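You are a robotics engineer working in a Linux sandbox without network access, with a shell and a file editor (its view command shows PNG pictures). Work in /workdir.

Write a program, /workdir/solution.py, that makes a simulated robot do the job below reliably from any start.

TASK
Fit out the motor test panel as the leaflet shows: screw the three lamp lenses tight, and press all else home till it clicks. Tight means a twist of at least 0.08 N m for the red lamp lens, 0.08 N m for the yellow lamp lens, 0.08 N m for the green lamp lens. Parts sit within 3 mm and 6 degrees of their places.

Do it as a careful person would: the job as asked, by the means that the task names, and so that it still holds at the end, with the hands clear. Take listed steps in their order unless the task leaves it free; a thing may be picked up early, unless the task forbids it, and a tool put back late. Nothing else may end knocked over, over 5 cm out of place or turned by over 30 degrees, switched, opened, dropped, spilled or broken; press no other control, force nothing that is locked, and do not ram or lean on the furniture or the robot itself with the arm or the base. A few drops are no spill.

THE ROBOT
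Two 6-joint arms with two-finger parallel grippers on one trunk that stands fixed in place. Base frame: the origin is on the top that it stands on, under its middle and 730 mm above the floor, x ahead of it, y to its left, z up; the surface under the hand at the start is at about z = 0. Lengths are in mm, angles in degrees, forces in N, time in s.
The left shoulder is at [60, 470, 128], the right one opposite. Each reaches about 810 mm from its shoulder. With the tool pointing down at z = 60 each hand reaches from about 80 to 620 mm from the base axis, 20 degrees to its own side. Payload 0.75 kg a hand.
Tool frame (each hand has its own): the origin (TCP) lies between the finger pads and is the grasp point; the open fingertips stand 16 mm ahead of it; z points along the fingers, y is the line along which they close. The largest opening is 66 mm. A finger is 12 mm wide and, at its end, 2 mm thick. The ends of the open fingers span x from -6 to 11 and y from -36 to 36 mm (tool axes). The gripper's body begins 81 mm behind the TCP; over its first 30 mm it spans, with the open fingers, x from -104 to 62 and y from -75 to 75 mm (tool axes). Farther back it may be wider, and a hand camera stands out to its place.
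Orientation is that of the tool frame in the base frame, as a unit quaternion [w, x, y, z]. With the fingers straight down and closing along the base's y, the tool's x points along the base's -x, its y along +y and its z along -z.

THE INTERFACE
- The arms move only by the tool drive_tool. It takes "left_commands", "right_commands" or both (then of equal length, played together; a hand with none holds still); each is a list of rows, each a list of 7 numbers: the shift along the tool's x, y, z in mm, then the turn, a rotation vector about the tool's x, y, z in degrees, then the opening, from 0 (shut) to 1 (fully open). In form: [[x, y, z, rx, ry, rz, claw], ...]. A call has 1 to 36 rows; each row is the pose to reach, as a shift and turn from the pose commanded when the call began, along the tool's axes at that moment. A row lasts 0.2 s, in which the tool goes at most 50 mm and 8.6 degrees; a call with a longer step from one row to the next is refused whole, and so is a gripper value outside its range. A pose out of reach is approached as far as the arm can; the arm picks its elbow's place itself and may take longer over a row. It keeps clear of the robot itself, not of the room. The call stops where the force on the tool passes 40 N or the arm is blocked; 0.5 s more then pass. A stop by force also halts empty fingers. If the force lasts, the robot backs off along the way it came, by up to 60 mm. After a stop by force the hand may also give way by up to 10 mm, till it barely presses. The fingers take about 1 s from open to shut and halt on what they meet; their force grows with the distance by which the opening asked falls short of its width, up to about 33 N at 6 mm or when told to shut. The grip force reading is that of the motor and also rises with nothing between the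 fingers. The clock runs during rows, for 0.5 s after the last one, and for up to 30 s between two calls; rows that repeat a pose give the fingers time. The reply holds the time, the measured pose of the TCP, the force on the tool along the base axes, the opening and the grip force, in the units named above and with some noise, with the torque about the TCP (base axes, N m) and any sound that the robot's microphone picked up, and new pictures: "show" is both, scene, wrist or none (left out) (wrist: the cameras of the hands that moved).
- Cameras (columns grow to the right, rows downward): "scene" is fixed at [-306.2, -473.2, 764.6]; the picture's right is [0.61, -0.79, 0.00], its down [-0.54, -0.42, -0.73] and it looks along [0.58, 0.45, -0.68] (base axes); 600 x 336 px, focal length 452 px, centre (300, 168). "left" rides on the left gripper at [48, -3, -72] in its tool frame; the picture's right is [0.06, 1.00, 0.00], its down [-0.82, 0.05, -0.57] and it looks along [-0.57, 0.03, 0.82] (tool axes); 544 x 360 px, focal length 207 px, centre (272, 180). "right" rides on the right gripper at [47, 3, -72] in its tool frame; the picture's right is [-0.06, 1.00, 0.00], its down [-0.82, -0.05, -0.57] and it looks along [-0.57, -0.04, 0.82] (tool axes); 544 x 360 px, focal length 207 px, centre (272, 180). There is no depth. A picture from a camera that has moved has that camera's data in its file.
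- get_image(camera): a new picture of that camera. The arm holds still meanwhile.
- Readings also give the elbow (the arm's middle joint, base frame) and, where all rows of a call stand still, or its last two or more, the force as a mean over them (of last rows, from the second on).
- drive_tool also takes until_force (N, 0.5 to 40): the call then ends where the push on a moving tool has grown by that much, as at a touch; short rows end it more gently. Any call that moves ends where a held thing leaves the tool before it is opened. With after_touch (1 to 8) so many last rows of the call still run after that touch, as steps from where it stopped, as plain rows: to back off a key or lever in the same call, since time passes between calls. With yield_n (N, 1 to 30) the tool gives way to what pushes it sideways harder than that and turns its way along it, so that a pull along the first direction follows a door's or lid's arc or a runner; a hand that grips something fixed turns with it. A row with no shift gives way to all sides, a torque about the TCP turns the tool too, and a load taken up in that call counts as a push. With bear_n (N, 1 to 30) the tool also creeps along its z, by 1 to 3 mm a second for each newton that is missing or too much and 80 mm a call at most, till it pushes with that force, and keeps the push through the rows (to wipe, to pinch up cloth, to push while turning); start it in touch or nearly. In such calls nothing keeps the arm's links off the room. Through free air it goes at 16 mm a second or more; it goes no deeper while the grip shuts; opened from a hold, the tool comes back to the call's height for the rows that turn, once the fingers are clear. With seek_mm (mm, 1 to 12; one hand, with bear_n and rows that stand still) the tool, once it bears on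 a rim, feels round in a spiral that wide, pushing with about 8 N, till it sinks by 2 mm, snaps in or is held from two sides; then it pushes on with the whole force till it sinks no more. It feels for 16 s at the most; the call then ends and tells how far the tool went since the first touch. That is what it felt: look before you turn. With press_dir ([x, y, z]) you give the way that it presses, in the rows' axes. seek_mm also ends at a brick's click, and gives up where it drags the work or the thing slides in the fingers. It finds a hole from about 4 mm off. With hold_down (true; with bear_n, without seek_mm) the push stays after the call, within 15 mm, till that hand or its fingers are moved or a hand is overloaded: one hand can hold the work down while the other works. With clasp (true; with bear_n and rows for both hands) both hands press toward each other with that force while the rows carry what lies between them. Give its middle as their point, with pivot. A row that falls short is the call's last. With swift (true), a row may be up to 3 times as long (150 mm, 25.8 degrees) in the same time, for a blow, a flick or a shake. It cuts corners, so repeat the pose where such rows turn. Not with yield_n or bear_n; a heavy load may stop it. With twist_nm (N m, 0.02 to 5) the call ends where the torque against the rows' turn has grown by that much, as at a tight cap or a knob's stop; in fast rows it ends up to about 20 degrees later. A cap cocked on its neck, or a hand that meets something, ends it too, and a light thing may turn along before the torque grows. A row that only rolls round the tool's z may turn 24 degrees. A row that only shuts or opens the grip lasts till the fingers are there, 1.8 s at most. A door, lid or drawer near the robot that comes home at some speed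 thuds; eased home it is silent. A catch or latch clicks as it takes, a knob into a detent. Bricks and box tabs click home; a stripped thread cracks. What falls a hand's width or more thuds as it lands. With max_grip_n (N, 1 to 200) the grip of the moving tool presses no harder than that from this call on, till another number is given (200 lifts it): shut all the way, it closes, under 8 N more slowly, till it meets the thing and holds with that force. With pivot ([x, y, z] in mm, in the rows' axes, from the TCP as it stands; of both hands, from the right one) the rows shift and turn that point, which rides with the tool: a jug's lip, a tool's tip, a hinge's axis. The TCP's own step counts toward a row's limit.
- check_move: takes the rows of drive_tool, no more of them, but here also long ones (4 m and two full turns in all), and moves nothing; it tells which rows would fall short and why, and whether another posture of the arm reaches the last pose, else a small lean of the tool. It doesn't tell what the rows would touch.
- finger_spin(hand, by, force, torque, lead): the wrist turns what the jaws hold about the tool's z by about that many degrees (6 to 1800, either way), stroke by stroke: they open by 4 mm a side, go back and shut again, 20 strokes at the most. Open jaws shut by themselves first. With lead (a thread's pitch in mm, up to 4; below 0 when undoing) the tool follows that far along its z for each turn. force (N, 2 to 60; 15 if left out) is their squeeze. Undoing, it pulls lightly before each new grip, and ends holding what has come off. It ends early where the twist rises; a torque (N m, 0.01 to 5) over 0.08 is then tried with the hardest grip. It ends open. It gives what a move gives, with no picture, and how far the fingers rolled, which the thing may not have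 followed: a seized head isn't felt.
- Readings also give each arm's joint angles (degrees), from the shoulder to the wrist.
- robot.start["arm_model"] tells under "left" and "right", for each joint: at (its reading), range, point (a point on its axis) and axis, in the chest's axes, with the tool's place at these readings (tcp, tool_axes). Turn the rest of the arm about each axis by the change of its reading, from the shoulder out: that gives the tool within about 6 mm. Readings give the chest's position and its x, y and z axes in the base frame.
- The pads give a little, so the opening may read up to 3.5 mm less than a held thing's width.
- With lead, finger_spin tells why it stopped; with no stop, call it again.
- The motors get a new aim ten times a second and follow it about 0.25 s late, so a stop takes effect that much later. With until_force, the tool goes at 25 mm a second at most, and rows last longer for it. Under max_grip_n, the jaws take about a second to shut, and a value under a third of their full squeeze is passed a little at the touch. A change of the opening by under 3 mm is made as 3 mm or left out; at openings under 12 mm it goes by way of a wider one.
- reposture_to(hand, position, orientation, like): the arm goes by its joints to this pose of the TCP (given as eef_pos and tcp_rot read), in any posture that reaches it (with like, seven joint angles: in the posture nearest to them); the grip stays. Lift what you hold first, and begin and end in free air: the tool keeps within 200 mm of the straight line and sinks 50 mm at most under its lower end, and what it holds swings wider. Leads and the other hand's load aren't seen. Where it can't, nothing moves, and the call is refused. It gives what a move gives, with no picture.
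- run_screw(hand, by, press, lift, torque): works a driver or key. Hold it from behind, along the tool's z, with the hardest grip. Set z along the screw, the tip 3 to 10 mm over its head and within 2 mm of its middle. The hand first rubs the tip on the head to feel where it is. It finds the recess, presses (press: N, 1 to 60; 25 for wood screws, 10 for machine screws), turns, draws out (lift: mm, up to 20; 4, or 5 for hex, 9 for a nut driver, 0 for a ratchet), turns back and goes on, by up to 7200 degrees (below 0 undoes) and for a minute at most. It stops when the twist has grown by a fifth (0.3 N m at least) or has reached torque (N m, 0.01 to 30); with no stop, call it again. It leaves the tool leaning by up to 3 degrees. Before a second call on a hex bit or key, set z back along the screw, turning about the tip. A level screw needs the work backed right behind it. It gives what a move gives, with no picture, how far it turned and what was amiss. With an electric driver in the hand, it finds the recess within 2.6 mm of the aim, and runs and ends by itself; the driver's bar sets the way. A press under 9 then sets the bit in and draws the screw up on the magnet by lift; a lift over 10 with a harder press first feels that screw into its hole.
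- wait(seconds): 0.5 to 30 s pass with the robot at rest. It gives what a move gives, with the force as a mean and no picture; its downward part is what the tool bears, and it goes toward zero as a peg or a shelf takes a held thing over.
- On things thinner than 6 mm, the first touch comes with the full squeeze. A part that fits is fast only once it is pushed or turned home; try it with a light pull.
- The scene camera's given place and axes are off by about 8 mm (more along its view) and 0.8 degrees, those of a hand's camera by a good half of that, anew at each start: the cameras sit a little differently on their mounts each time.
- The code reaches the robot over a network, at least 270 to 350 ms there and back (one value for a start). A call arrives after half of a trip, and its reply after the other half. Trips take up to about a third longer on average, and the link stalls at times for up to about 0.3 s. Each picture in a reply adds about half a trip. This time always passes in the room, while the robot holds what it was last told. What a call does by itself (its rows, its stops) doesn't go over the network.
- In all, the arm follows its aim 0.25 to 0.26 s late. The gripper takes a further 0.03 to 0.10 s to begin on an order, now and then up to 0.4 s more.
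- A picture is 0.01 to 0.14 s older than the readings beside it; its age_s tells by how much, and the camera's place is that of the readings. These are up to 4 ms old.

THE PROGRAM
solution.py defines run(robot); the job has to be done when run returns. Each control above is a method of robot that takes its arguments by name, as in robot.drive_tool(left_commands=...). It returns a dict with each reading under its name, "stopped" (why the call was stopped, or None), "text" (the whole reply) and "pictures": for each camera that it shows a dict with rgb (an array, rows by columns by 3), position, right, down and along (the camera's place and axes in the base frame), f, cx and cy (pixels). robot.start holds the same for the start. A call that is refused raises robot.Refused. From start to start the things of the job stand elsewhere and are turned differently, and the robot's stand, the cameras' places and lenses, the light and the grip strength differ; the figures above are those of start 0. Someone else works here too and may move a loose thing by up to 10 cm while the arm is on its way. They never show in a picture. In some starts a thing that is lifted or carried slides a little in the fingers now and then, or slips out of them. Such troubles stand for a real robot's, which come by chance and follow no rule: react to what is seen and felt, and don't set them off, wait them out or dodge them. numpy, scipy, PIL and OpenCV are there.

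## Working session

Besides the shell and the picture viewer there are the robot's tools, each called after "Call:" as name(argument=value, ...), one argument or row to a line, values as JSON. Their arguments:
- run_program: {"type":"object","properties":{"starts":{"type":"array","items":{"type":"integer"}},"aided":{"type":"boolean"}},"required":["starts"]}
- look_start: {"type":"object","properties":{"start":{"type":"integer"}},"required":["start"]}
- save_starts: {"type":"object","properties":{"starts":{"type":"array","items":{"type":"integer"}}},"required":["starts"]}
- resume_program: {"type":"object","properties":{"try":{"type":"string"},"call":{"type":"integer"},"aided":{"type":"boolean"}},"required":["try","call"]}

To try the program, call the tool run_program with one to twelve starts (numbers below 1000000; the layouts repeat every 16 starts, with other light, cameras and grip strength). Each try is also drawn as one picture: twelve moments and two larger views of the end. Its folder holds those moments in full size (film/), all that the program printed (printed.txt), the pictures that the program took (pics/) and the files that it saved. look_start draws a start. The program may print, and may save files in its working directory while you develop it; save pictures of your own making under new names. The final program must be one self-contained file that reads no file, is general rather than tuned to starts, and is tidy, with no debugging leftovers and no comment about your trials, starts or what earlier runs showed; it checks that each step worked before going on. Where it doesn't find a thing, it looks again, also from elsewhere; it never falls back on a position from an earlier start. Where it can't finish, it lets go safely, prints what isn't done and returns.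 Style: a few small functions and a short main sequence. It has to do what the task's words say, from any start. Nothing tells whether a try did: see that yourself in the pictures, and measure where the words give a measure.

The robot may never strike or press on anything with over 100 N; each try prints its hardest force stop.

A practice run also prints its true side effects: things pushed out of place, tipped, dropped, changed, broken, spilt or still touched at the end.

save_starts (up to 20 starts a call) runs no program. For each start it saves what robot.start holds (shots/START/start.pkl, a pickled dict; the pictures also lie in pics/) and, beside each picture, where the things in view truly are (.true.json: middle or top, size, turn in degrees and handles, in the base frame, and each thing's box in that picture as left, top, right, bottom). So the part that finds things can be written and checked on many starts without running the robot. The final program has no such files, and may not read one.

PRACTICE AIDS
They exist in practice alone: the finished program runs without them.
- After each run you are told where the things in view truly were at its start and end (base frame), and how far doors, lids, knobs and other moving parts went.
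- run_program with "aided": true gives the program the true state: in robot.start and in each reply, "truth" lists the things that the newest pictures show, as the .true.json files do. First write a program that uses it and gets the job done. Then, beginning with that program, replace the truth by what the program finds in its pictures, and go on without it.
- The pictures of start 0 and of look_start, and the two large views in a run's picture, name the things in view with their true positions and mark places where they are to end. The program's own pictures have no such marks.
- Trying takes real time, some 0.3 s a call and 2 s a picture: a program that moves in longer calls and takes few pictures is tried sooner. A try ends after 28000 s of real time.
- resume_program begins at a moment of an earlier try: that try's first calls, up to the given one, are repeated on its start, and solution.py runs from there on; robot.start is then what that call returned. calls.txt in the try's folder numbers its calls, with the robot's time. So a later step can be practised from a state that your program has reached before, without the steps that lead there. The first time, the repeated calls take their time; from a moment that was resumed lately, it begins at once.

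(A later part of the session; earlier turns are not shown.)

```bash
cd /workdir; ls; ls runs | tail -20; grep -v " find \| tinted " runs/016_start99/notes.txt | cut -c1-220 | head -120
```

```text
_all.py
a1.py
a10.py
a11.py
a12.py
a2.py
a3.py
a4.py
a5.py
a6.py
a7.py
a8.py
a9.py
base.py
build.sh
cache
calfits.pkl
calfits2.pkl
dev.py
dry
dry.py
dry2.py
dry_16.txt
dry_2.txt
dry_3.txt
dry_7.txt
dryrun.py
e1.py
ed.py
fake.py
layouts
ld.py
mont.py
mounts.pkl
old
panelP.pkl
panelP2.pkl
partfits.pkl
pics
rp.py
runs
shots
solution.py
src
start0
stiff.pkl
t1.py
t10.py
t11.py
t12.py
t13.py
t14.py
t15.py
t16.py
t17.py
t18.py
t19.py
t2.py
t20.py
t21.py
t22.py
t23.py
t24.py
t25.py
t26.py
t27.py
t28.py
t3.py
t4.py
t5.py
t6.py
t7.py
t8.py
t9.py
tab.py
top.txt
v
x1.py
x2.py
x3.py
x4.py
x5.py
x6.py
015_start80
015_start84
015_start88
015_start89
015_start90
015_start91
015_start92
015_start93
015_start94
015_start95
016_start100
016_start101
016_start102
016_start103
016_start104
016_start105
016_start96
016_start97
016_start98
016_start99
30 91s survey ['fuse'] [array([328.1 , -1.71, 0. , 0. , 0. , 0.01]), array([625.18, 65.93, -0. , -0. , -0. , -0.46]), array([357.35, 302.79, -0. , -0. , -0. , 1.06]), array([339.63, -311.31, 0. , -0. , -0. , 6.13])]
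32 126s locate black capacitor 0.66 307 [246.1 249.5 25.16] 89.75 [-2.81 -2.81 -2.71]
32 126s take 1.22 left [250.93 256.29 27.71] 34.75 35.80 51.80
33 132s last look 0.76 177 [1.82 3.17 0.05]
35 136s TROUBLE the fingers met something on their way to the black capacitor
40 147s locate black capacitor 0.57 319 [252.89 249.32 26.35] 92.83 [4.97 -3.35 -0.6 ]
40 147s take 1.34 left [256.44 254.15 30.36] 37.83 35.80 51.80
41 153s last look 0.06 271 [-0.85 -0.57 0.03]
41 153s TROUBLE the black capacitor is not where it was
45 165s seek black capacitor [252.89 249.32 20. ] loose
47 171s locate black capacitor 0.58 317 [243.38 251. 28.72] 90.22 [-2.65 4.92 -2.04]
47 171s take 1.27 left [247.01 256.18 31.17] 45.22 35.80 51.80
48 176s last look 0.68 268 [-0.49 -3.99 4.39]
48 176s TROUBLE the black capacitor has moved
52 184s locate black capacitor 0.65 329 [243.17 250.02 26.59] 90.73 [0.28 3.01 -6.52]
52 184s take 1.63 left [247.99 256.89 27.62] 40.73 35.80 51.80
54 193s last look 0.78 178 [6.71 -0.37 -0.67]
54 193s TROUBLE the black capacitor has moved
58 202s locate black capacitor 0.44 325 [250.66 251.39 26.28] 89.50 [0.79 1.75 -0.21]
58 202s take 1.68 left [255.39 258.32 27.66] 41.80 35.80 51.80
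59 207s last look 0.78 182 [2.27 -2.61 1.06]
61 211s TROUBLE the fingers met something on their way to the black capacitor
66 223s locate black capacitor 0.50 297 [258.37 245.61 29.56] 89.68 [5.45 -3.18 1.47]
66 223s take 1.76 left [262.23 252.99 30.36] 37.40 35.80 51.80
67 226s last look 0.75 178 [3.28 0.2 -0.94]
69 230s TROUBLE the fingers met something on their way to the black capacitor
74 243s locate black capacitor 0.66 317 [263.57 237.97 24.8 ] 90.02 [1.92 -7.84 -3.83]
74 243s take 1.85 left [263.96 240.57 30.03] 42.29 35.80 51.80
75 248s last look 0.75 180 [4.37 1.91 1.89]
75 248s TROUBLE the black capacitor has moved
79 257s locate black capacitor 0.66 297 [267.39 243.09 27.66] 92.93 [-0.55 3.21 -1.12]
79 257s take 2.14 left [269.35 252.58 37.62] 40.46 35.80 51.80
80 263s last look 0.26 237 [-2.55 -0.4 1.69]
80 263s TROUBLE the black capacitor is not where it was
84 274s seek black capacitor [267.39 243.09 20. ] loose
86 279s locate black capacitor 0.60 359 [258.13 241.32 27.85] 91.75 [-0.81 -0.27 -4.6 ]
86 279s take 1.72 left [261.81 248.88 28.14] 43.95 35.80 51.80
88 289s last look 0.27 180 [2.07 2.18 -0.29]
88 289s TROUBLE the black capacitor is not where it was
92 299s locate black capacitor 0.60 281 [267.26 243.87 26.43] 92.09 [-1.08 3.84 -2.04]
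92 299s take 2.12 left [269.46 254. 37.04] 44.27 35.80 51.80
94 308s last look 0.22 232 [-0.36 0.81 0.98]
94 308s TROUBLE the black capacitor is not where it was
98 317s seek black capacitor [267.26 243.87 20. ] loose
100 323s locate black capacitor 0.40 325 [257.52 242.47 32.11] 93.03 [-0.94 1.84 1.01]
100 323s TROUBLE the black capacitor is not where it was
104 333s locate black capacitor 0.59 319 [259.77 246.21 28.21] 92.03 [1.59 0.83 0.34]
104 333s take 1.73 left [263.44 253.78 28.46] 44.21 35.80 51.80
106 342s last look 0.23 158 [-0.72 -1.41 -0.28]
106 342s TROUBLE the black capacitor is not where it was
110 350s locate black capacitor 0.59 311 [267.91 240.72 26.68] 91.41 [-0.32 0.5 -1.94]
110 350s take 2.27 left [270.69 251.42 36.43] 48.28 35.80 51.80
111 356s last look 0.17 231 [-1.66 0.42 -1. ]
111 356s TROUBLE the black capacitor is not where it was
115 366s seek black capacitor [267.91 240.72 20. ] lost
117 372s seek black capacitor [310. 320. 20.] lost
119 379s seek black capacitor [310. 160. 20.] lost
121 386s seek black capacitor [150. 320. 20.] loose
123 392s locate black capacitor 0.59 321 [261.13 237.95 28. ] 88.89 [1.41 -3.21 0.77]
123 392s take 2.17 left [263. 244.26 32.56] 45.85 35.80 51.80
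124 397s last look 0.38 177 [4.11 2.44 0.17]
124 397s TROUBLE the black capacitor has moved
128 406s locate black capacitor 0.69 320 [267.3 243.27 28.82] 89.96 [2.06 2.88 0.65]
128 406s take 2.52 left [270.41 254.45 37.63] 51.58 35.80 51.80
130 414s last look 0.20 228 [-0.77 0.51 -0.3 ]
130 414s TROUBLE the black capacitor is not where it was
134 423s seek black capacitor [267.3 243.27 20. ] loose
136 429s locate black capacitor 0.51 322 [258.25 241.22 32.08] 91.14 [-2.42 2.81 -1.32]
136 429s take 1.96 left [263.77 252.23 40.44] 56.14 35.80 51.80
137 434s last look 0.71 240 [0.24 -3.86 3.31]
137 434s TROUBLE the black capacitor has moved
141 443s locate black capacitor 0.41 324 [258.45 239.69 33.3 ] 94.23 [-0.05 2.33 -2.1 ]
141 443s TROUBLE the black capacitor is not where it was
145 452s seek black capacitor [258.5 237.37 20. ] lost
147 460s seek black capacitor [310. 160. 20.] lost
149 466s seek black capacitor [310. 320. 20.] lost
151 474s seek black capacitor [150. 160. 20.] lost
153 483s seek black capacitor [150. 320. 20.] lost
155 490s seek black capacitor [470. 160. 20.] lost
157 497s seek black capacitor [470. 320. 20.] lost
157 497s seek black capacitor [310. 0. 20.] lost
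159 502s seek black capacitor [310. 480. 20.] lost
161 511s seek black capacitor [150. 0. 20.] lost
161 511s seek black capacitor [150. 480. 20.] lost
163 517s seek black capacitor [470. 0. 20.] lost
165 524s seek black capacitor [470. 480. 20.] lost
167 529s seek black capacitor [310. -160. 20.] lost
169 535s seek black capacitor [310. 640. 20.] lost
171 543s seek black capacitor [150. -160. 20.] lost
173 550s seek black capacitor [150. 640. 20.] lost
175 556s seek black capacitor [470. -160. 20.] lost
177 563s seek black capacitor [470. 640. 20.] lost
179 570s seek black capacitor [310. -320. 20.] lost
181 575s seek black capacitor [150. -320. 20.] lost
183 582s seek black capacitor [470. -320. 20.] lost
185 587s seek black capacitor [310. -480. 20.] lost
185 587s seek black capacitor [150. -480. 20.] lost
187 592s seek black capacitor [470. -480. 20.] lost
189 598s seek black capacitor [310. -640. 20.] lost
191 603s seek black capacitor [150. -640. 20.] lost
193 610s seek black capacitor [470. -640. 20.] lost
193 610s TROUBLE the black capacitor is nowhere to be seen
197 620s seek black capacitor [258.5 237.37 20. ] loose
199 626s locate black capacitor 0.63 316 [265.1 239.34 27.53] 87.01 [-0.54 -2.78 -3.63]
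199 626s take 1.39 left [268.76 246.77 38.91] 32.01 35.80 51.80
200 632s last look 0.12 265 [-1.36 -0.31 0.34]
200 632s TROUBLE the black capacitor is not where it was
204 642s locate black capacitor 0.65 345 [258.46 244.16 28. ] 91.73 [-0.38 6.51 -3.78]
204 642s take 2.82 left [260.44 250.67 32.24] 48.60 35.80 51.80
206 652s last look 0.23 177 [-0.71 0.3 -0.14]
206 652s TROUBLE the black capacitor is not where it was
210 660s locate black capacitor 0.65 298 [267.05 243.14 27.69] 92.83 [-0.97 3.6 -0.96]
210 660s take 3.39 left [270.36 254.7 36.39] 54.38 35.80 51.80
211 668s last look 0.19 231 [-0.44 1.1 0.13]
211 668s TROUBLE the black capacitor is not where it was
215 677s seek black capacitor [267.05 243.14 20. ] loose
217 683s locate black capacitor 0.58 320 [260.2 246.29 28.53] 91.76 [1.46 3.04 -0.51]
217 683s take 3.24 left [258.38 244.1 31.03] 43.95 35.80 51.80
218 687s last look 0.05 238 [0.15 0.54 0.16]
218 687s TROUBLE the black capacitor is not where it was
```

```bash
cd /workdir; wc -l src/*.py; cat src/a_geom.py src/b_kin.py src/f_hand.py
```

```text
   76 src/a_geom.py
   61 src/b_kin.py
   75 src/c_shape.py
  148 src/d_parts.py
  163 src/e_fit.py
  197 src/f_hand.py
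   79 src/g_find.py
  124 src/h_world.py
  121 src/i_space.py
  116 src/j_plan.py
  186 src/k_look.py
  160 src/l_handle.py
  113 src/m_seat.py
  130 src/n_main.py
  103 src/y_rec.py
 1852 total
"""Fit out the motor test panel: find each part, stand it up if need be, and push or screw it home."""
import contextlib
import functools
import itertools

import cv2
import numpy as np
from scipy.optimize import least_squares
from scipy.spatial import ConvexHull
from scipy.spatial.transform import Rotation

cv2.setNumThreads(1)

# ---------------------------------------------------------------- poses (4 x 4 matrices; mm and degrees)
X, Y, Z = np.eye(3)
DOWN = np.diag([-1.0, 1.0, -1.0])


def rot(vector):
    return cv2.Rodrigues(np.radians(np.asarray(vector, float)))[0]


def rotvec(R):
    return np.degrees(Rotation.from_matrix(R[:3, :3]).as_rotvec())


def pose(R=np.eye(3), p=(0, 0, 0)):
    T = np.eye(4)
    T[:3, :3], T[:3, 3] = R, p
    return T


def inv(T):
    return pose(T[:3, :3].T, -T[:3, :3].T @ T[:3, 3])


def apply(T, points):
    return np.asarray(points, float) @ T[:3, :3].T + T[:3, 3]


def shifted(T, by):
    return pose(T[:3, :3], T[:3, 3] + by)


def step(x):
    """The pose made of the shift x[:3] and the rotation vector x[3:]."""
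    return pose(rot(x[3:]), x[:3])


def unstep(T):
    return np.r_[T[:3, 3], rotvec(T)]


def squared(T):
    """The same pose, with the rounding errors taken out of its axes."""
    u, _, v = np.linalg.svd(T[:3, :3])
    return pose(u @ v, T[:3, 3])


def between(A, B, share):
    return pose(A[:3, :3] @ rot(share * rotvec(inv(A) @ B)), A[:3, 3] + share * (B[:3, 3] - A[:3, 3]))


def unit(v):
    return v / (np.linalg.norm(v, axis=-1, keepdims=True) + 1e-12)


def angle(a, b):
    return np.degrees(np.arccos(np.clip(unit(a) @ unit(b), -1, 1)))


def pointing_down(p, yaw=0, lean=0):
    """A tool pose at p; a positive lean raises the camera's side of the hand."""
    return pose(rot(yaw * Z) @ DOWN @ rot(lean * Y), p)


# ---------------------------------------------------------------- the arms' joints
SIDE = {'left': 1, 'right': -1}
UPPER_ARM, FOREARM, HAND_LENGTH, ELBOW_BEND = 305.85, 300.0, 199.75, 11.23
JOINT_LOW, JOINT_HIGH = np.array([-150, -60, 14, -120, 14, -168]), np.array([150, 64, 168, 120, 121, 168])


def shoulder(side):
    return np.array([60.0, 470.0 * side, 128.0])


def turns(degrees, i, j):
    """Rotation matrices, one for each angle, that turn axis i toward axis j."""
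    a = np.radians(degrees)
    R = np.zeros(np.shape(a) + (3, 3)) + np.eye(3)
    R[..., i, i] = R[..., j, j] = np.cos(a)
    R[..., j, i], R[..., i, j] = np.sin(a), -np.sin(a)
    return R


def links(side, q):
    """Elbow, wrist and tool pose for joint angles q (one set or many)."""
    waist = turns(-side * q[..., 0], 0, 1)
    elbow = shoulder(side) + UPPER_ARM * (waist @ turns(q[..., 1] + ELBOW_BEND, 2, 0))[..., 2]
    forearm = waist @ turns(q[..., 1] + q[..., 2], 2, 0)
    wrist = elbow + FOREARM * forearm[..., 2]
    T = np.zeros(q.shape[:-1] + (4, 4)) + np.eye(4)
    T[..., :3, :3] = forearm @ turns(-side * q[..., 3], 0, 1) @ turns(q[..., 4], 2, 0) @ turns(-side * q[..., 5], 0, 1)
    T[..., :3, 3] = wrist + HAND_LENGTH * T[..., :3, 2]
    return elbow, wrist, T


def forward(side, q):
    return links(side, q)[2]


def inverse(side, T):
    """Joint angles for tool poses (one or many); out of reach the arm comes out stretched."""
    w = T[..., :3, 3] - HAND_LENGTH * T[..., :3, 2] - shoulder(side)
    out = np.hypot(w[..., 0], w[..., 1])
    far = np.clip(np.hypot(out, w[..., 2]), 20, UPPER_ARM + FOREARM - 0.01)
    waist = np.degrees(np.arctan2(w[..., 1], w[..., 0]))
    bend = np.degrees(np.arccos((far ** 2 - UPPER_ARM ** 2 - FOREARM ** 2) / (2 * UPPER_ARM * FOREARM)))
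    upper = np.degrees(np.arctan2(out, w[..., 2]) - np.arccos((far ** 2 + UPPER_ARM ** 2 - FOREARM ** 2) / (2 * UPPER_ARM * far)))
    W = turns(-upper - bend, 2, 0) @ turns(-waist, 0, 1) @ T[..., :3, :3]
    roll, pitch, spin = np.degrees([np.arctan2(W[..., 1, 2], W[..., 0, 2]), np.arccos(np.clip(W[..., 2, 2], -1, 1)),
                                    np.arctan2(W[..., 2, 1], -W[..., 2, 0])])
    return np.stack([-side * waist, upper - ELBOW_BEND, bend + ELBOW_BEND, -side * roll, pitch, -side * spin], -1)


def joint_room(q):
    """Degrees left to the nearest joint limit."""
    return np.minimum(q - JOINT_LOW, JOINT_HIGH - q).min(-1)


def jacobian(side, q):
    """Shift and turn of the tool, in base axes, for a degree of each joint."""
    T, moved = forward(side, q), forward(side, q + 0.01 * np.eye(6))
    spin = moved[:, :3, :3] @ T[:3, :3].T
    return np.c_[moved[:, :3, 3] - T[:3, 3], np.degrees(spin[:, [2, 0, 1], [1, 2, 0]])].T / 0.01


# ---------------------------------------------------------------- a hand: where it truly is, and how it is moved
FULL_GAP = 66.0
# The readings are off by six joint offsets and by a shift and turn of the arm about its shoulder.
USUAL_ERRORS = np.array([0, 0.2, 0, 0, 0.15, 0, 0, 0, 0.4, 0, -0.3, 0])
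ERROR_SPREAD = np.array([0.6, 0.5, 0.5, 2.6, 1.7, 2.8, 6, 4, 1.5, 0.3, 0.4, 0.4])
STIFFNESS = np.radians([43, 265, 227, 78, 37, 10.4])  # N m for a degree that a joint is held off its command


class Trouble(Exception):
    """A step did not work out."""


def sag_and_friction(q):
    """For each joint, in degrees: how far the arm's weight bends it, and how far it trails a moving command."""
    s, c = np.sin(np.radians(q)), np.cos(np.radians(q))
    fore_s, fore_c = np.sin(np.radians(q[1] + q[2])), np.cos(np.radians(q[1] + q[2]))
    reach = (UPPER_ARM * np.sin(np.radians(q[1] + ELBOW_BEND)) + FOREARM * fore_s + 100 * (fore_s * c[4] + fore_c * s[4] * c[3])) / 500
    sag = [0, 1.62 * reach - 0.19, 0.36, -0.41 * fore_s * s[3] * s[4], 0.33 * (fore_s * c[3] * c[4] + fore_c * s[4]), -0.07]
    return np.array(sag), np.array([0.17, 0.35 + 0.79 * abs(reach), 0.44, 0.13, 0.19, 0.28])


def pose_gap(A, B):
    """Shift and turn from pose A to pose B, in base axes."""
    return np.r_[B[:3, 3] - A[:3, 3], rotvec(B[:3, :3] @ A[:3, :3].T)]


class Hand:
    def __init__(self, robot, name):
        self.robot, self.name, self.side = robot, name, SIDE[name]
        self.errors, self.balance = USUAL_ERRORS, np.ones(3)
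        self.claw, self.load, self.clicked, self.shunned, self.other = 1.0, None, False, [], None
        self.read(robot.start)
        self.lose_aim()
        self.goal = self.q
        picture = robot.start['pictures'][name]
        camera = squared(pose(np.array([picture['right'], picture['down'], picture['along']]).T, picture['position']))
        self.mount = inv(forward(self.side, self.q)) @ camera

    def read(self, reply):
        """Take in a reply. The joint angles come rounded, so the pose reading refines them."""
        self.reply, self.gap = reply, reply[self.name + '_finger_gap']
        self.force = np.array(reply[self.name + '_contact_force'])
        heard = str(reply.get('heard'))
        self.clicked = (self.clicked or 'snap' in heard or 'click' in heard) and 'pop' not in heard
        q = np.array(reply[self.name + '_joint angles'])[[0, 1, 3, 4, 5, 6]]
        T = pose(Rotation.from_quat(np.roll(reply[self.name + '_tcp_rot'], -1)).as_matrix(), reply[self.name + '_eef_pos'])
        weights = np.array([10, 10, 10, 15, 15, 15])
        J = jacobian(self.side, q) * weights[:, None]
        self.q = q + np.linalg.solve(J.T @ J + np.eye(6) / 0.035 ** 2, J.T @ (weights * pose_gap(forward(self.side, q), T)))

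    def stand(self, errors):
        return pose(p=shoulder(self.side)) @ step(errors[6:]) @ pose(p=-shoulder(self.side))

    def tool(self, q, errors=None):
        """The tool's true pose at these joint readings."""
        errors = self.errors if errors is None else errors
        return self.stand(errors) @ forward(self.side, q + errors[:6])

    def joints(self, T):
        return inverse(self.side, inv(self.stand(self.errors)) @ T) - self.errors[:6]

    @property
    def T(self):
        return self.tool(self.q)

    def find_mount(self, views):
        """Find how the camera truly sits on the hand, from where the fingers show in its pictures."""
        bare, fingers = [View(view.picture, self.mount) for view in views], finger_shape(round(views[0].gap))
        tries = [fit(fingers, pose(p=self.mount[:3, :3] @ (a, b, 0)), bare, (3, 3, 6, 0.3, 0.3, 0.3), self.mount, (16, 12, 8, 5, 3, 2),
                     spacing=8, expected=np.eye(4)) for a, b in ((0, 0), (4, 4), (4, -4), (-4, 4), (-4, -4))]
        self.mount = inv(max(tries, key=lambda found: found.match).T) @ self.mount

    def view(self, picture, q, gap):
        tool = self.tool(q)
        view = View(picture, tool @ self.mount, [Thing(finger_shape(round(gap)), tool)], self.balance)
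        view.hand, view.q, view.gap = self, q, gap
        return view

    def renewed(self, view):
        """An earlier view, placed by what is now known about the arm."""
        return self.view(view.picture, view.q, view.gap)

    def look(self):
        """The view from here: the picture that came with the last move, or else a new one."""
        pictures = self.reply.pop('pictures', None) or self.robot.get_image(camera=self.name)['pictures']
        return self.view(pictures[self.name], self.q, self.gap)

    def lose_aim(self):
        """Rows count from the last command. At the start, and after a stop of either arm, that can only be guessed."""
        self.aim, self.aim_known = forward(self.side, self.q - sag_and_friction(self.q)[0]), False

    def anchor(self):
        """Make the last command a known one, by sending the arm to where it is."""
        self.lose_aim()
        turn = np.roll(Rotation.from_matrix(self.aim[:3, :3]).as_quat(), 1)
        with contextlib.suppress(self.robot.Refused):
            self.read(self.robot.reposture_to(hand=self.name, position=self.aim[:3, 3].tolist(), orientation=turn.tolist(),
                                              like=list(self.reply[self.name + '_joint angles'])))
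            self.aim_known = not self.reply['stopped']

    def play(self, poses, show='none'):
        """Command poses as rows, in as many calls as that takes. Returns why the robot stopped, if it did."""
        while poses:
            rows = [[*unstep(inv(self.aim) @ T).tolist(), self.claw] for T in poses[:36]]
            count = next((k for k, row in enumerate(rows) if np.linalg.norm(row[3:6]) > 166), len(rows))
            count = count if count == len(poses) else max(1, min(count, len(poses) - 5))
            self.read(self.robot.drive_tool(**{self.name + '_commands': rows[:count]}, show=show if count == len(poses) else 'none'))
            self.aim, poses = poses[count - 1], poses[count:]
            if self.reply['stopped'] or 'out of reach' in self.reply['text']:
                self.lose_aim()
                self.other.lose_aim()
                return self.reply['stopped'] or 'a pose is out of reach'

    def send(self, commands, show='none'):
        """Play joint commands, with rows between them where they lie too far apart."""
        poses = []
        for last, T in itertools.pairwise([self.aim, *forward(self.side, np.array(commands))]):
            gap = pose_gap(last, T)
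            count = int(max(np.linalg.norm(gap[:3]) / 49, np.linalg.norm(gap[3:]) / 8.4)) + 1
            poses += [between(last, T, (k + 1) / count) for k in range(count)]
        return self.play(poses, show)

    def roll(self, by, stride=16):
        """Turn the hand about its own axis, clockwise as seen from behind. Returns the twist that resists it then:
        the mean of the torque reading and of what the wrist's lag tells."""
        stopped = self.play([self.aim @ pose(rot(turn * Z)) for turn in np.linspace(0, by, int(abs(by) / stride) + 2)[1:]])
        if stopped:
            raise Trouble(f'the {self.name} hand was stopped: {stopped}')
        lag = self.side * (self.q - inverse(self.side, self.aim))[5] - sag_and_friction(self.q)[1][5]
        return (lag * STIFFNESS[5] - self.T[:3, 2] @ self.reply[self.name + '_torque']) / 2

    def fly(self, route, gap=None, show='none'):
        """Move through free air."""
        if not self.aim_known:
            self.anchor()
        self.drive(route, 200, gap, show)

    def drive(self, route, speed, gap=None, show='none'):
        """Pass through joint positions, leading each joint by its sag and friction, and come to rest without strain."""
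        self.claw = self.claw if gap is None else float(np.clip(gap / FULL_GAP, 0, 1))
        commands = []
        for a, b in zip([self.q, *route], route):
            moves = [pose_gap(*pair) for pair in itertools.pairwise(forward(self.side, np.linspace(a, b, 7)))]
            count = int(max(np.linalg.norm(moves, axis=1).sum() / speed * 5, np.linalg.norm(np.array(moves)[:, 3:], axis=1).sum() / 7.4)) + 1
            for q in np.linspace(a, b, count + 1)[1:]:
                sag, friction = sag_and_friction(q)
                commands.append(q - sag + friction * np.clip((b - a) / 0.05, -1, 1))
        stopped = self.send(commands + commands[-1:] * 2 + [q - sag], show)
        if stopped:
            raise Trouble(f'the {self.name} hand was stopped: {stopped}')

    def line(self, T, speed=100, **options):
        """Go straight to a pose."""
        count = int(np.linalg.norm(pose_gap(self.T, T)) / (speed / 5.2)) + 1
        self.drive([self.joints(between(self.T, T, (k + 1) / count)) for k in range(count)], speed, **options)

    def push(self, T, force, through=None, circle=0):
        """Push straight down through a point, at the hand's present height over T; with circle, feel round meanwhile.
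        The joints are springs, so each is commanded past its place by as much as its share of the load bends it."""
        T = shifted(T, (self.T[2, 3] - T[2, 3]) * Z)
        q = self.joints(T)
        J, (sag, friction) = jacobian(self.side, q), sag_and_friction(q)
        lever = np.zeros(3) if through is None else through - T[:3, 3]
        bend = J.T @ np.r_[np.degrees(-Z), np.cross(lever, -Z)] * force / 1000 / STIFFNESS
        bend += 0.6 * friction * np.clip(np.linalg.solve(J, np.r_[-Z, 0, 0, 0]) / 0.05, -1, 1) * min(force / 3, 1)
        now = inverse(self.side, self.aim)
        commands = list(np.linspace(now, q - sag + bend, 2 + int(np.abs(q - sag + bend - now).max() / 0.8))[1:])
        for turn in np.radians(np.arange(0, 721, 45) if circle else []):
            out, on = (np.linalg.solve(J, np.r_[np.cos(a), np.sin(a), 0, 0, 0, 0]) for a in (turn, turn + 1.2))
            commands.append(q - sag + bend + circle * min(1, 0.4 + turn / 8) * out + friction * (1, 0.5, 0.5, 1, 1, 1) * np.clip(on / 0.1, -1, 1))
        return self.send(commands + [q - sag + bend] * 3)

    def settle(self, T, within, tries=5):
        """Correct small misses until the tool is this close to its place, seen from above.
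        A miss that stays means that the command lies elsewhere than it is taken to."""
        for attempt in range(tries):
            miss = pose_gap(T, self.T)[:3]
            if np.linalg.norm(miss * (1, 1, 0.4)) < within:
                return
            if attempt:
                self.aim = shifted(self.aim, np.clip(miss * (0.5, 0.5, 0.2), -1, 1))
            self.line(T)

    def set_gap(self, gap, squeeze=200):
        """Move the fingers alone."""
        self.claw = float(np.clip(gap / FULL_GAP, 0, 1))
        self.read(self.robot.drive_tool(**{self.name + '_commands': [[0, 0, 0, 0, 0, 0, self.claw]] * 2}, max_grip_n=squeeze))

    def setbacks_near(self, qs):
        """For each joint position, how often something went wrong close to it."""
        return sum(np.abs(qs - q).max(-1) < 15 for q in self.shunned)

    def holds(self, width):
        """Whether the shut fingers stand as far apart as on a thing of this width."""
        return width - 5 < self.gap < width + 3
```

```bash
cd /workdir; cat src/e_fit.py src/g_find.py src/h_world.py
```

```text
# ---------------------------------------------------------------- fitting shapes to the edges in pictures
TINTS = {
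    'red': (0.04, 0.30, lambda r, g, b: r - g - np.maximum(g - b, 0)),
    'orange': (0.07, 0.18, lambda r, g, b: np.minimum(r - g, g - b)),
    'yellow': (0.06, 0.18, lambda r, g, b: np.minimum(r, g) - b - 0.6 * np.maximum(r - g, 0)),
    'green': (0.04, 0.18, lambda r, g, b: g - np.maximum(r, b)),
    'blue': (0.0, 0.12, lambda r, g, b: b - np.maximum(r, g)),
    'brass': (0.06, 0.26, lambda r, g, b: (r + g) / 2 - b),
    'tan': (-0.02, 0.10, lambda r, g, b: r - b)}


def tint_level(tint, rgb):
    """A number that is higher inside a piece of this tint than around it."""
    r, g, b = rgb[..., 0], rgb[..., 1], rgb[..., 2]
    total = r + g + b + 24
    if tint in TINTS:
        low, high, chroma = TINTS[tint]
        return np.clip((chroma(r, g, b) / total - low) / (high - low), 0, 1)
    if tint in ('dark', 'light'):
        return np.log(total / 300) * (0.8 if tint == 'light' else -0.8)
    if tint == 'smoky':
        return 10 * (b - np.maximum(r, g)) / total - 0.3 * np.log(total / 300)
    least = np.minimum(np.minimum(r, g), b)
    colour = (np.maximum(np.maximum(r, g), b) - least) / total
    return 1 - 7 * colour if tint == 'grey' else np.log((least + 8) / 100) - 3 * colour


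class View:
    """A picture, the camera's pose, and the things of the hand that stand in the way."""

    def __init__(self, picture, T, in_hand=(), balance=1.0):
        self.picture, self.T, self.in_hand, self.levels = picture, T, list(in_hand), {}
        self.rgb, self.balance = np.asarray(picture['rgb'], np.float32), np.float32(balance)
        self.f, self.centre = picture['f'], np.array([picture['cx'], picture['cy']]) - 0.5

    def project(self, points):
        """Pixels and depths of points that are given in the camera's axes."""
        return points[..., :2] / np.maximum(points[..., 2:], 1) * self.f + self.centre, points[..., 2]

    def pixels(self, points):
        return self.project(apply(inv(self.T), points))

    def holds(self, uv, margin=0):
        return ((uv > margin) & (uv < np.array(self.rgb.shape[1::-1]) - 1 - margin)).all(-1)

    def colours(self, uv, tint=None):
        """The colours at a table of pixels, or the smoothed level of one tint."""
        if tint and tint not in self.levels:
            self.levels[tint] = cv2.GaussianBlur(tint_level(tint, self.rgb * self.balance), (0, 0), 1.0)
        found = cv2.remap(self.levels[tint] if tint else self.rgb, uv.astype(np.float32), None, cv2.INTER_LINEAR, borderMode=cv2.BORDER_REPLICATE)
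        return found if tint else found * self.balance

    def hidden(self, points, others=(), grow=1.5):
        """Which points are behind the hand or behind one of the other things."""
        out = np.zeros(len(points), bool)
        for thing in [*self.in_hand, *others]:
            back = inv(thing.T)
            out |= thing.shape.blocks(apply(back, self.T[:3, 3]), apply(back, points), grow)
        return out

    def shows(self, points, others=()):
        return self.holds(self.pixels(points)[0], 3) & ~self.hidden(points, others)


def outline(shape, T, view, others=(), spacing=3.0, grow=1.5):
    """Points on the visible outlines of a shape, their outward normals in the picture, and where they come from."""
    to_camera = inv(view.T) @ T
    eye = inv(to_camera)[:3, 3]
    found = []
    for k, piece in enumerate(shape):
        if piece.tint is None or (piece.facing is not None and unit(eye - piece.middle) @ piece.facing < 0.2):
            continue
        uv, depth = view.project(apply(to_camera, piece.points))
        front = np.flatnonzero(depth > 5)
        if len(front) < 3:
            continue
        a = front[cv2.convexHull(uv[front].astype(np.float32), returnPoints=False)[:, 0]]
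        b = np.roll(a, -1)
        along = uv[b] - uv[a]
        run = np.r_[0, np.cumsum(np.minimum(np.linalg.norm(along, axis=1), 300))]
        at = np.arange(0.5, int(np.clip(run[-1] / spacing, 8, 400))) * run[-1] / int(np.clip(run[-1] / spacing, 8, 400))
        i = np.minimum(np.searchsorted(run, at, 'right') - 1, len(a) - 1)
        w = (at - run[i]) / (run[i + 1] - run[i] + 1e-9)
        points = piece.points[a[i]] + w[:, None] * (piece.points[b[i]] - piece.points[a[i]])
        found.append(np.c_[points, unit(along[i]) @ [[0, -1], [1, 0]], np.full(len(i), k), a[i], b[i], w])
    found = np.vstack(found) if found else np.zeros((0, 9))
    found = found[view.holds(view.project(apply(to_camera, found[:, :3]))[0], 3)]
    found = found[~shape.blocks(eye, found[:, :3], -0.25, found[:, 5])]
    return found[~view.hidden(apply(T, found[:, :3]), others, grow)]


def find_edges(shape, samples, uv, view, reach):
    """For each outline point: how far out along its normal the picture's edge lies, and how clear that edge is."""
    t = np.arange(-reach - 2.5, reach + 2.6, 0.5)
    rgb = view.colours(uv[:, None] + t[:, None] * samples[:, None, 3:5])
    tints = shape.tints[samples[:, 5].astype(int)]
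    level = np.zeros(rgb.shape[:2])
    for tint in set(tints):
        level[tints == tint] = tint_level(tint, rgb[tints == tint])
    drop = (level[:, :-6] + level[:, 1:-5] - level[:, 5:-1] - level[:, 6:])[:, 2:-2] / 2
    best = np.argmax(np.sqrt(np.clip(drop, 0, 1)) * (1 - 0.5 * (t[5:-5] / (reach + 1)) ** 2), 1)
    rows = np.arange(len(uv))[:, None]
    near = rgb[rows, best[:, None] + np.arange(1, 10)]
    slope = np.einsum('nsc,nc->ns', near[:, :-1] - near[:, 1:], unit(near[:, 1] - near[:, -2]))
    slope = np.maximum(slope - 0.25 * slope.max(1, keepdims=True), 0) + 1e-6
    fine = slope @ np.arange(-1.75, 2, 0.5) / slope.sum(1)
    return t[5 + best] + fine, np.clip((drop[rows[:, 0], best] - 0.06) / 0.25, 0, 1)


class Fit:
    """A fitted pose; `match` is the share of its outline that lies on edges, `known` its information matrix."""

    def __init__(self, T, match=0.0, count=0, known=np.zeros((6, 6))):
        self.T, self.match, self.count, self.known = T, match, count, known
        self.score = (match - 0.4) * count


def fit(shape, T, views, spread, frame=None, reaches=(8, 5, 3, 2, 2), others=(), spacing=3.0, grow=1.5, expected=None):
    """Move a shape onto the edges in the views. It may stray from the expected pose by about `spread` in `frame`."""
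    expected = T if expected is None else expected
    frame = pose(p=expected[:3, 3]) if frame is None else frame
    prior = np.diag(1 / np.asarray(spread, float) ** 2)
    for reach in reaches:
        rows, gaps, clear = [], [], []
        for view in views:
            samples = outline(shape, T, view, others, spacing, grow)
            if not len(samples):
                continue
            world = apply(T, samples[:, :3])
            uv, depth = view.pixels(world)
            gap, sure = find_edges(shape, samples, uv, view, reach)
            normal = np.c_[samples[:, 3:5], -((uv - view.centre) * samples[:, 3:5]).sum(1) / view.f] * (view.f / depth)[:, None]
            normal = normal @ view.T[:3, :3].T @ frame[:3, :3]
            rows.append(np.c_[normal, np.radians(np.cross(apply(inv(frame), world), normal))])
            gaps.append(gap)
            clear.append(sure)
        if sum(map(len, gaps)) < 6:
            return Fit(T)
        J, gap, clear = np.vstack(rows), np.concatenate(gaps), np.concatenate(clear)
        strayed, x = unstep(inv(frame) @ T @ inv(expected) @ frame), np.zeros(6)
        for width in reach * np.array([0.6, 0.4, 0.25, 0.25]):
            weight = clear / (1 + ((gap - J @ x) / width) ** 2) ** 2 / (0.35 * reach) ** 2
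            known = J.T @ (J * weight[:, None])
            x = np.linalg.solve(known + prior, J.T @ (weight * gap) - prior @ strayed)
        T = squared(frame @ step(x) @ inv(frame) @ T)
    return Fit(T, np.mean(np.minimum(2 * clear, 1) * np.exp(-(gap - J @ x) ** 2 / 1.5)), len(gap), known)


def slide(shape, T, views, reach, others=(), spacing=3.0, steps=6):
    """The level shift of a shape that puts most of its outline on edges: the score and the shifted pose."""
    shifts = np.linspace(-reach, reach, 2 * steps + 1)
    shifts = np.array(list(itertools.product(shifts, shifts, [0])))
    score = np.zeros(len(shifts))
    for view in views:
        samples = outline(shape, T, view, others, spacing)
        uv = view.project(apply(inv(view.T) @ T, samples[:, :3])[:, None] + shifts @ view.T[:3, :3])[0]
        tints = shape.tints[samples[:, 5].astype(int)]
        for tint in set(tints):
            at, out = uv[tints == tint], 2 * samples[tints == tint, None, 3:5]
            score += (np.clip((view.colours(at - out, tint) - view.colours(at + out, tint)) / 0.3, -1, 1) - 0.25).sum(0)
    return score.max(), shifted(T, shifts[score.argmax()])


# ---------------------------------------------------------------- finding things in pictures
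def levelled(T):
    """The nearest pose that stands flat on the table."""
    return pose(rot(np.degrees(np.arctan2(T[1, 0], T[0, 0])) * Z), T[:3, 3] * (1, 1, 0))


def hunt(shape, xs, ys, yaws, views, others=()):
    """The likeliest level poses of a large thing, anywhere in these ranges."""
    starts = itertools.product(np.arange(xs[0] + 30, xs[1] + 30, 60), np.arange(ys[0] + 30, ys[1] + 30, 60), yaws)
    slid = [slide(shape, pose(rot(yaw * Z), (x, y, 0)), views, 30, others, spacing=9, steps=7) for x, y, yaw in starts]
    return [T for _, T in sorted(slid, key=lambda tried: -tried[0])[:4]]


def fit_level(shape, guesses, views, others=()):
    tries = [fit(shape, T, views, (15, 15, 0.01, 0.01, 0.01, 6), reaches=(10, 7, 4, 3, 2), others=others, spacing=6, grow=4) for T in guesses]
    return max(tries, key=lambda found: found.score)


def fit_panel(view, guesses, others=()):
    """The panel's pose as this one view has it, however far off the camera's own pose may be."""
    tries = [fit(PANEL, T, [view], (15, 15, 15, 5, 5, 5), view.T, (8, 6, 4, 3, 2, 2), others, 4, 2) for T in guesses]
    return max(tries, key=lambda found: found.score)


def spots(view, tint, height):
    """Places at this height where the view shows a patch of a tint, each with its area."""
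    level = tint_level(tint, cv2.blur(view.rgb, (2, 2)) * view.balance)
    _, _, stats, middles = cv2.connectedComponentsWithStats((level > (0.45 if tint in TINTS else 0.4)).astype(np.uint8))
    rays = np.c_[(middles[1:] - 0.5 - view.centre) / view.f, np.ones(len(middles) - 1)] @ view.T[:3, :3].T
    depth = (height - view.T[2, 3]) / np.minimum(rays[:, 2], -1e-3)
    areas = stats[1:, cv2.CC_STAT_AREA] * (depth / view.f) ** 2
    good = (areas > 25) & (areas < 4500) & (unit(rays)[:, 2] < -0.55)
    return (view.T[:3, 3] + rays * depth[:, None])[good], areas[good]


def best_views(views, place, others, count):
    """The views that show the surroundings of a place best: from near, from above and with little in the way."""
    ring, ranked = place + [(0, 0, 6), (16, 0, 6), (-16, 0, 6), (0, 16, 6), (0, -16, 6)], []
    for view in views:
        way, shown = view.T[:3, 3] - place, view.shows(ring, others).sum()
        if shown >= 4 and unit(way)[2] > 0.45:
            ranked.append((np.linalg.norm(way) * (1.8 - 0.16 * shown) / unit(way)[2], view))
    return [view for _, view in sorted(ranked, key=lambda entry: entry[0])[:count]]


def fit_part(kind, T, views, others, spread=(5, 5, 4, 12, 12, 15)):
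    return fit(kind.shape, T, views, spread, pose(p=apply(T, kind.shape.middle)), (5, 4, 3, 2, 2), others, 2.5)


def search(kind, place, floor, views, others, guesses=()):
    """The best fit of a part whose tinted piece lies near a place, in whatever way it may be lying. It should rest on something."""
    space, tries = Space(others), [fit_part(kind, T, views, others) for T in guesses]
    for R in kind.attitudes:
        slid = []
        for yaw in [0] if kind.round and abs(R[2, 2]) > 0.9 else range(0, 360, 20):
            T = pose(rot(yaw * Z) @ R)
            T[2, 3] = floor - apply(T, kind.shape.corners)[:, 2].min()
            tinted, ray = apply(T, kind.shape[0].middle), place - views[0].T[:3, 3]
            T[:2, 3] = (place + ray * (tinted[2] - place[2]) / ray[2] - tinted)[:2]
            slid.append(slide(kind.shape, T, views[:2], 9, others, steps=4))
        tries += [fit_part(kind, T, views, others) for _, T in sorted(slid, key=lambda tried: -tried[0])[:3]]
    return max(tries, key=lambda found: found.score - 0.03 * found.count * max(space.above(apply(found.T, kind.shape.corners), 0).min() - 2.5, 0))


def tinted_share(shape, T, views, others):
    """How much of a shape's first piece has its proper tint in the views."""
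    points, levels = skin(shape[0].points, 3), []
    for view in views:
        shown = ~shape.blocks(apply(inv(T), view.T[:3, 3]), points, -0.25) & view.shows(apply(T, points), others)
        levels += list(view.colours(view.pixels(apply(T, points))[0][None], shape[0].tint)[0][shown])
    return np.sum(np.array(levels) > 0.3) / (len(levels) + 5)


def rested(shape, T):
    """A fitted pose, lifted out of the table or a board if it came out a little too low."""
    lowest = apply(T, shape.corners)[:, 2].min()
    return shifted(T, ((BOARD_TOP if 6 < lowest < BOARD_TOP else max(lowest, 0)) - lowest) * Z)


# ---------------------------------------------------------------- what is known about the bench
URGENCY = ['held', 'placed', 'lost', 'loose']  # the states of a part that is not home yet


class Part(Thing):
    def __init__(self, kind):
        super().__init__(kind.shape, None)
        self.kind, self.state, self.was_home = kind, 'lost', False
        self.setbacks, self.turned, self.nudge = 0, 0, np.zeros(3)


class Bench:
    def __init__(self, robot):
        self.robot, self.hands = robot, [Hand(robot, name) for name in SIDE]
        self.hands[0].other, self.hands[1].other = reversed(self.hands)
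        self.parts = [Part(kind) for kind in LEAFLET_ORDER for _ in kind.seats]
        self.trunk, self.panel, self.leaflet, self.boards = Thing(TRUNK, np.eye(4)), None, None, {}
        self.sightings, self.false_finds, self.chance = [], [], np.random.default_rng(0)

    def fixtures(self):
        return [thing for thing in (self.trunk, self.panel, self.leaflet, *self.boards.values()) if thing]

    def standing(self, *apart):
        return [part for part in self.parts if part.state not in ('lost', 'held') and part not in apart]

    def things(self, *apart):
        return self.fixtures() + self.standing(*apart)

    def on_panel(self, place):
        return (abs(apply(inv(self.panel.T), place)[:2]) < PANEL[0].points.max(0)[:2]).all()

    def floor(self, place):
        """Roughly how high the surface under a place is."""
        return PANEL_TOP + 4 if self.on_panel(place) else 6

    def sight(self, view, found):
        """Note how the panel looked from a camera, and so learn how far the arms' readings are off."""
        if found.match < 0.6 or found.count < 120:
            return False
        self.panel = self.panel or Thing(PANEL, levelled(found.T))
        doubt = 2 * np.linalg.inv(found.known + np.eye(6) * 1e-3) + np.diag([0.2] * 3 + [0.06] * 3) ** 2
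        self.sightings.append((view.hand, view.q, self.panel, inv(found.T) @ view.T, np.linalg.cholesky(np.linalg.inv(doubt)).T))
        self.calibrate()
        return True

    def move_panel(self, T):
        """The panel has been shifted, and with it all that is on it."""
        for part in self.parts:
            if part.state in ('placed', 'home'):
                part.T = T @ inv(self.panel.T) @ part.T
        self.panel = Thing(PANEL, T)

    def calibrate(self):
        """Find the arms' errors and the panel's place that together explain the sightings best."""
        start = self.panel.T

        def misses(x):
            self.panel.T = start @ step((x[24], x[25], 0, 0, 0, x[26]))
            found = [(x[:24].reshape(2, 12) - USUAL_ERRORS) / ERROR_SPREAD, x[24:] / 100]
            for hand, errors in zip(self.hands, x[:24].reshape(2, 12)):
                hand.errors, own = errors, [sighting for sighting in self.sightings[-60:] + self.sightings[:-60][:24] if sighting[0] is hand]
                if own:
                    _, qs, panels, cameras, weights = zip(*own)
                    off = np.linalg.inv(hand.tool(np.array(qs)) @ hand.mount) @ [panel.T for panel in panels] @ cameras
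                    turn = np.degrees(off[:, [2, 0, 1], [1, 2, 0]] - off[:, [1, 2, 0], [2, 0, 1]]) / 2
                    found.append(np.einsum('nij,nj->ni', weights, np.c_[off[:, :3, 3], turn]))
            return np.concatenate([part.ravel() for part in found])

        first = np.r_[self.hands[0].errors, self.hands[1].errors, 0, 0, 0]
        misses(least_squares(misses, first, loss='soft_l1', f_scale=2, xtol=1e-4, ftol=1e-4, max_nfev=15).x)

    def balance(self, hand, views):
        """Take the colour cast out of a camera's pictures: the bare sheet of the panel is grey."""
        bare = apply(self.panel.T, [(x, y, PANEL_TOP + 3) for x, y in ((-40, -30), (35, -15), (-72, 37), (-72, -37), (40, 5))])
        seen = [view.colours(view.pixels(bare)[0][None])[0][view.shows(bare)] / view.balance for view in views]
        hand.balance = 170 / np.median(np.vstack(seen), 0)

    def find_furniture(self, views):
        """Find the two boards and the leaflet."""
        x, y = self.panel.T[:2, 3]
        for shape, side in ((FUSE_BOARD, 1), (RELAY_BOARD, -1)):
            near = best_views(views, np.array([x, y + side * 300, 10]), [self.trunk, self.panel], 4)
            guesses = hunt(shape, (x - 120, x + 120), sorted((y + side * 220, y + side * 400)), range(-24, 25, 8), near[:2], [self.panel])
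            self.boards[side] = Thing(shape, fit_level(shape, guesses, near, self.things()).T)
        near = sorted(views, key=lambda view: -view.shows(np.array([(500, y + k, 30) for k in range(-300, 301, 20)])).sum())[:5]
        guesses = hunt(LEAFLET, (520, 700), (y - 180, y + 180), (-8, -4, 0, 4, 8), near[:3])
        self.leaflet = Thing(LEAFLET, fit_level(LEAFLET, guesses, near).T)

    def patches(self, views, tint, floors):
        """Patches of a tint that nothing known accounts for, the nearest seen first: place, area and floor under it."""
        found = []
        for view, floor in itertools.product(views, floors):
            places, areas = spots(view, tint, floor + 14)
            free = ~view.hidden(places + 6 * Z, self.fixtures()) & ~view.hidden(places - 8 * Z, self.standing(), 3)
            free &= (abs(places[:, 0] - 300) < 400) & (abs(places[:, 1]) < 730) & (abs(places[:, 1] - self.panel.T[1, 3]) < 730)
            found += [(np.linalg.norm(view.T[:3, 3] - place), place, area, floor)
                      for place, area in zip(places[free], areas[free]) if self.floor(place) == floor]
        return [patch[1:] for patch in sorted(found, key=lambda patch: patch[0])]

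    def believes(self, kind, found, views):
        """Whether a fit is good enough, and has the right colour, to be the part itself. The cover has no colour."""
        note('   tinted', kind.name, found.match, tinted_share(kind.shape, found.T, views, self.fixtures()))
        return found.match > 0.5 if kind is COVER else found.match > 0.42 and tinted_share(kind.shape, found.T, views, self.fixtures()) > 0.06

    def find_lost(self, views, floors=(6,)):
        """Look in these views for the parts whose places aren't known, and believe the clearest finds first."""
        lost = [part for part in self.parts if part.state == 'lost']
        for tint in [*TINTS, 'dark']:
            kinds, finds = {part.kind for part in lost if part.shape[0].tint == tint}, []
            for place, area, floor in self.patches(views, tint, floors) if kinds else []:
                near = best_views(views, place, self.fixtures(), 4)
                if near and all(np.linalg.norm(place - tried) > 12 + 12 * (found.match > 0.6) for found, _, tried, _ in finds):
                    tries = [(search(kind, place, floor, near, self.things()), kind, place, near) for kind in kinds if 0.15 < area / kind.patch < 2.5]
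                    finds += sorted(tries, key=lambda find: -find[0].score)[:1]
            for found, kind, _, near in sorted(finds, key=lambda find: -find[0].match):
                part = next((part for part in lost if part.kind is kind and part.state == 'lost'), None)
                middle = apply(found.T, kind.shape.middle)
                taken = any(np.linalg.norm(middle - other.middle) < 12 for other in self.standing())
                let_down = sum(sort is kind and np.linalg.norm(middle - place) < 15 for sort, place in self.false_finds)
                note('   find', kind.name, found.match, found.count, middle, angle(found.T[:3, 2], Z))
                if part and not taken and let_down < 1 + (found.match > 0.5) and self.believes(kind, found, near):
                    part.T, part.state = rested(kind.shape, found.T), 'loose'
```

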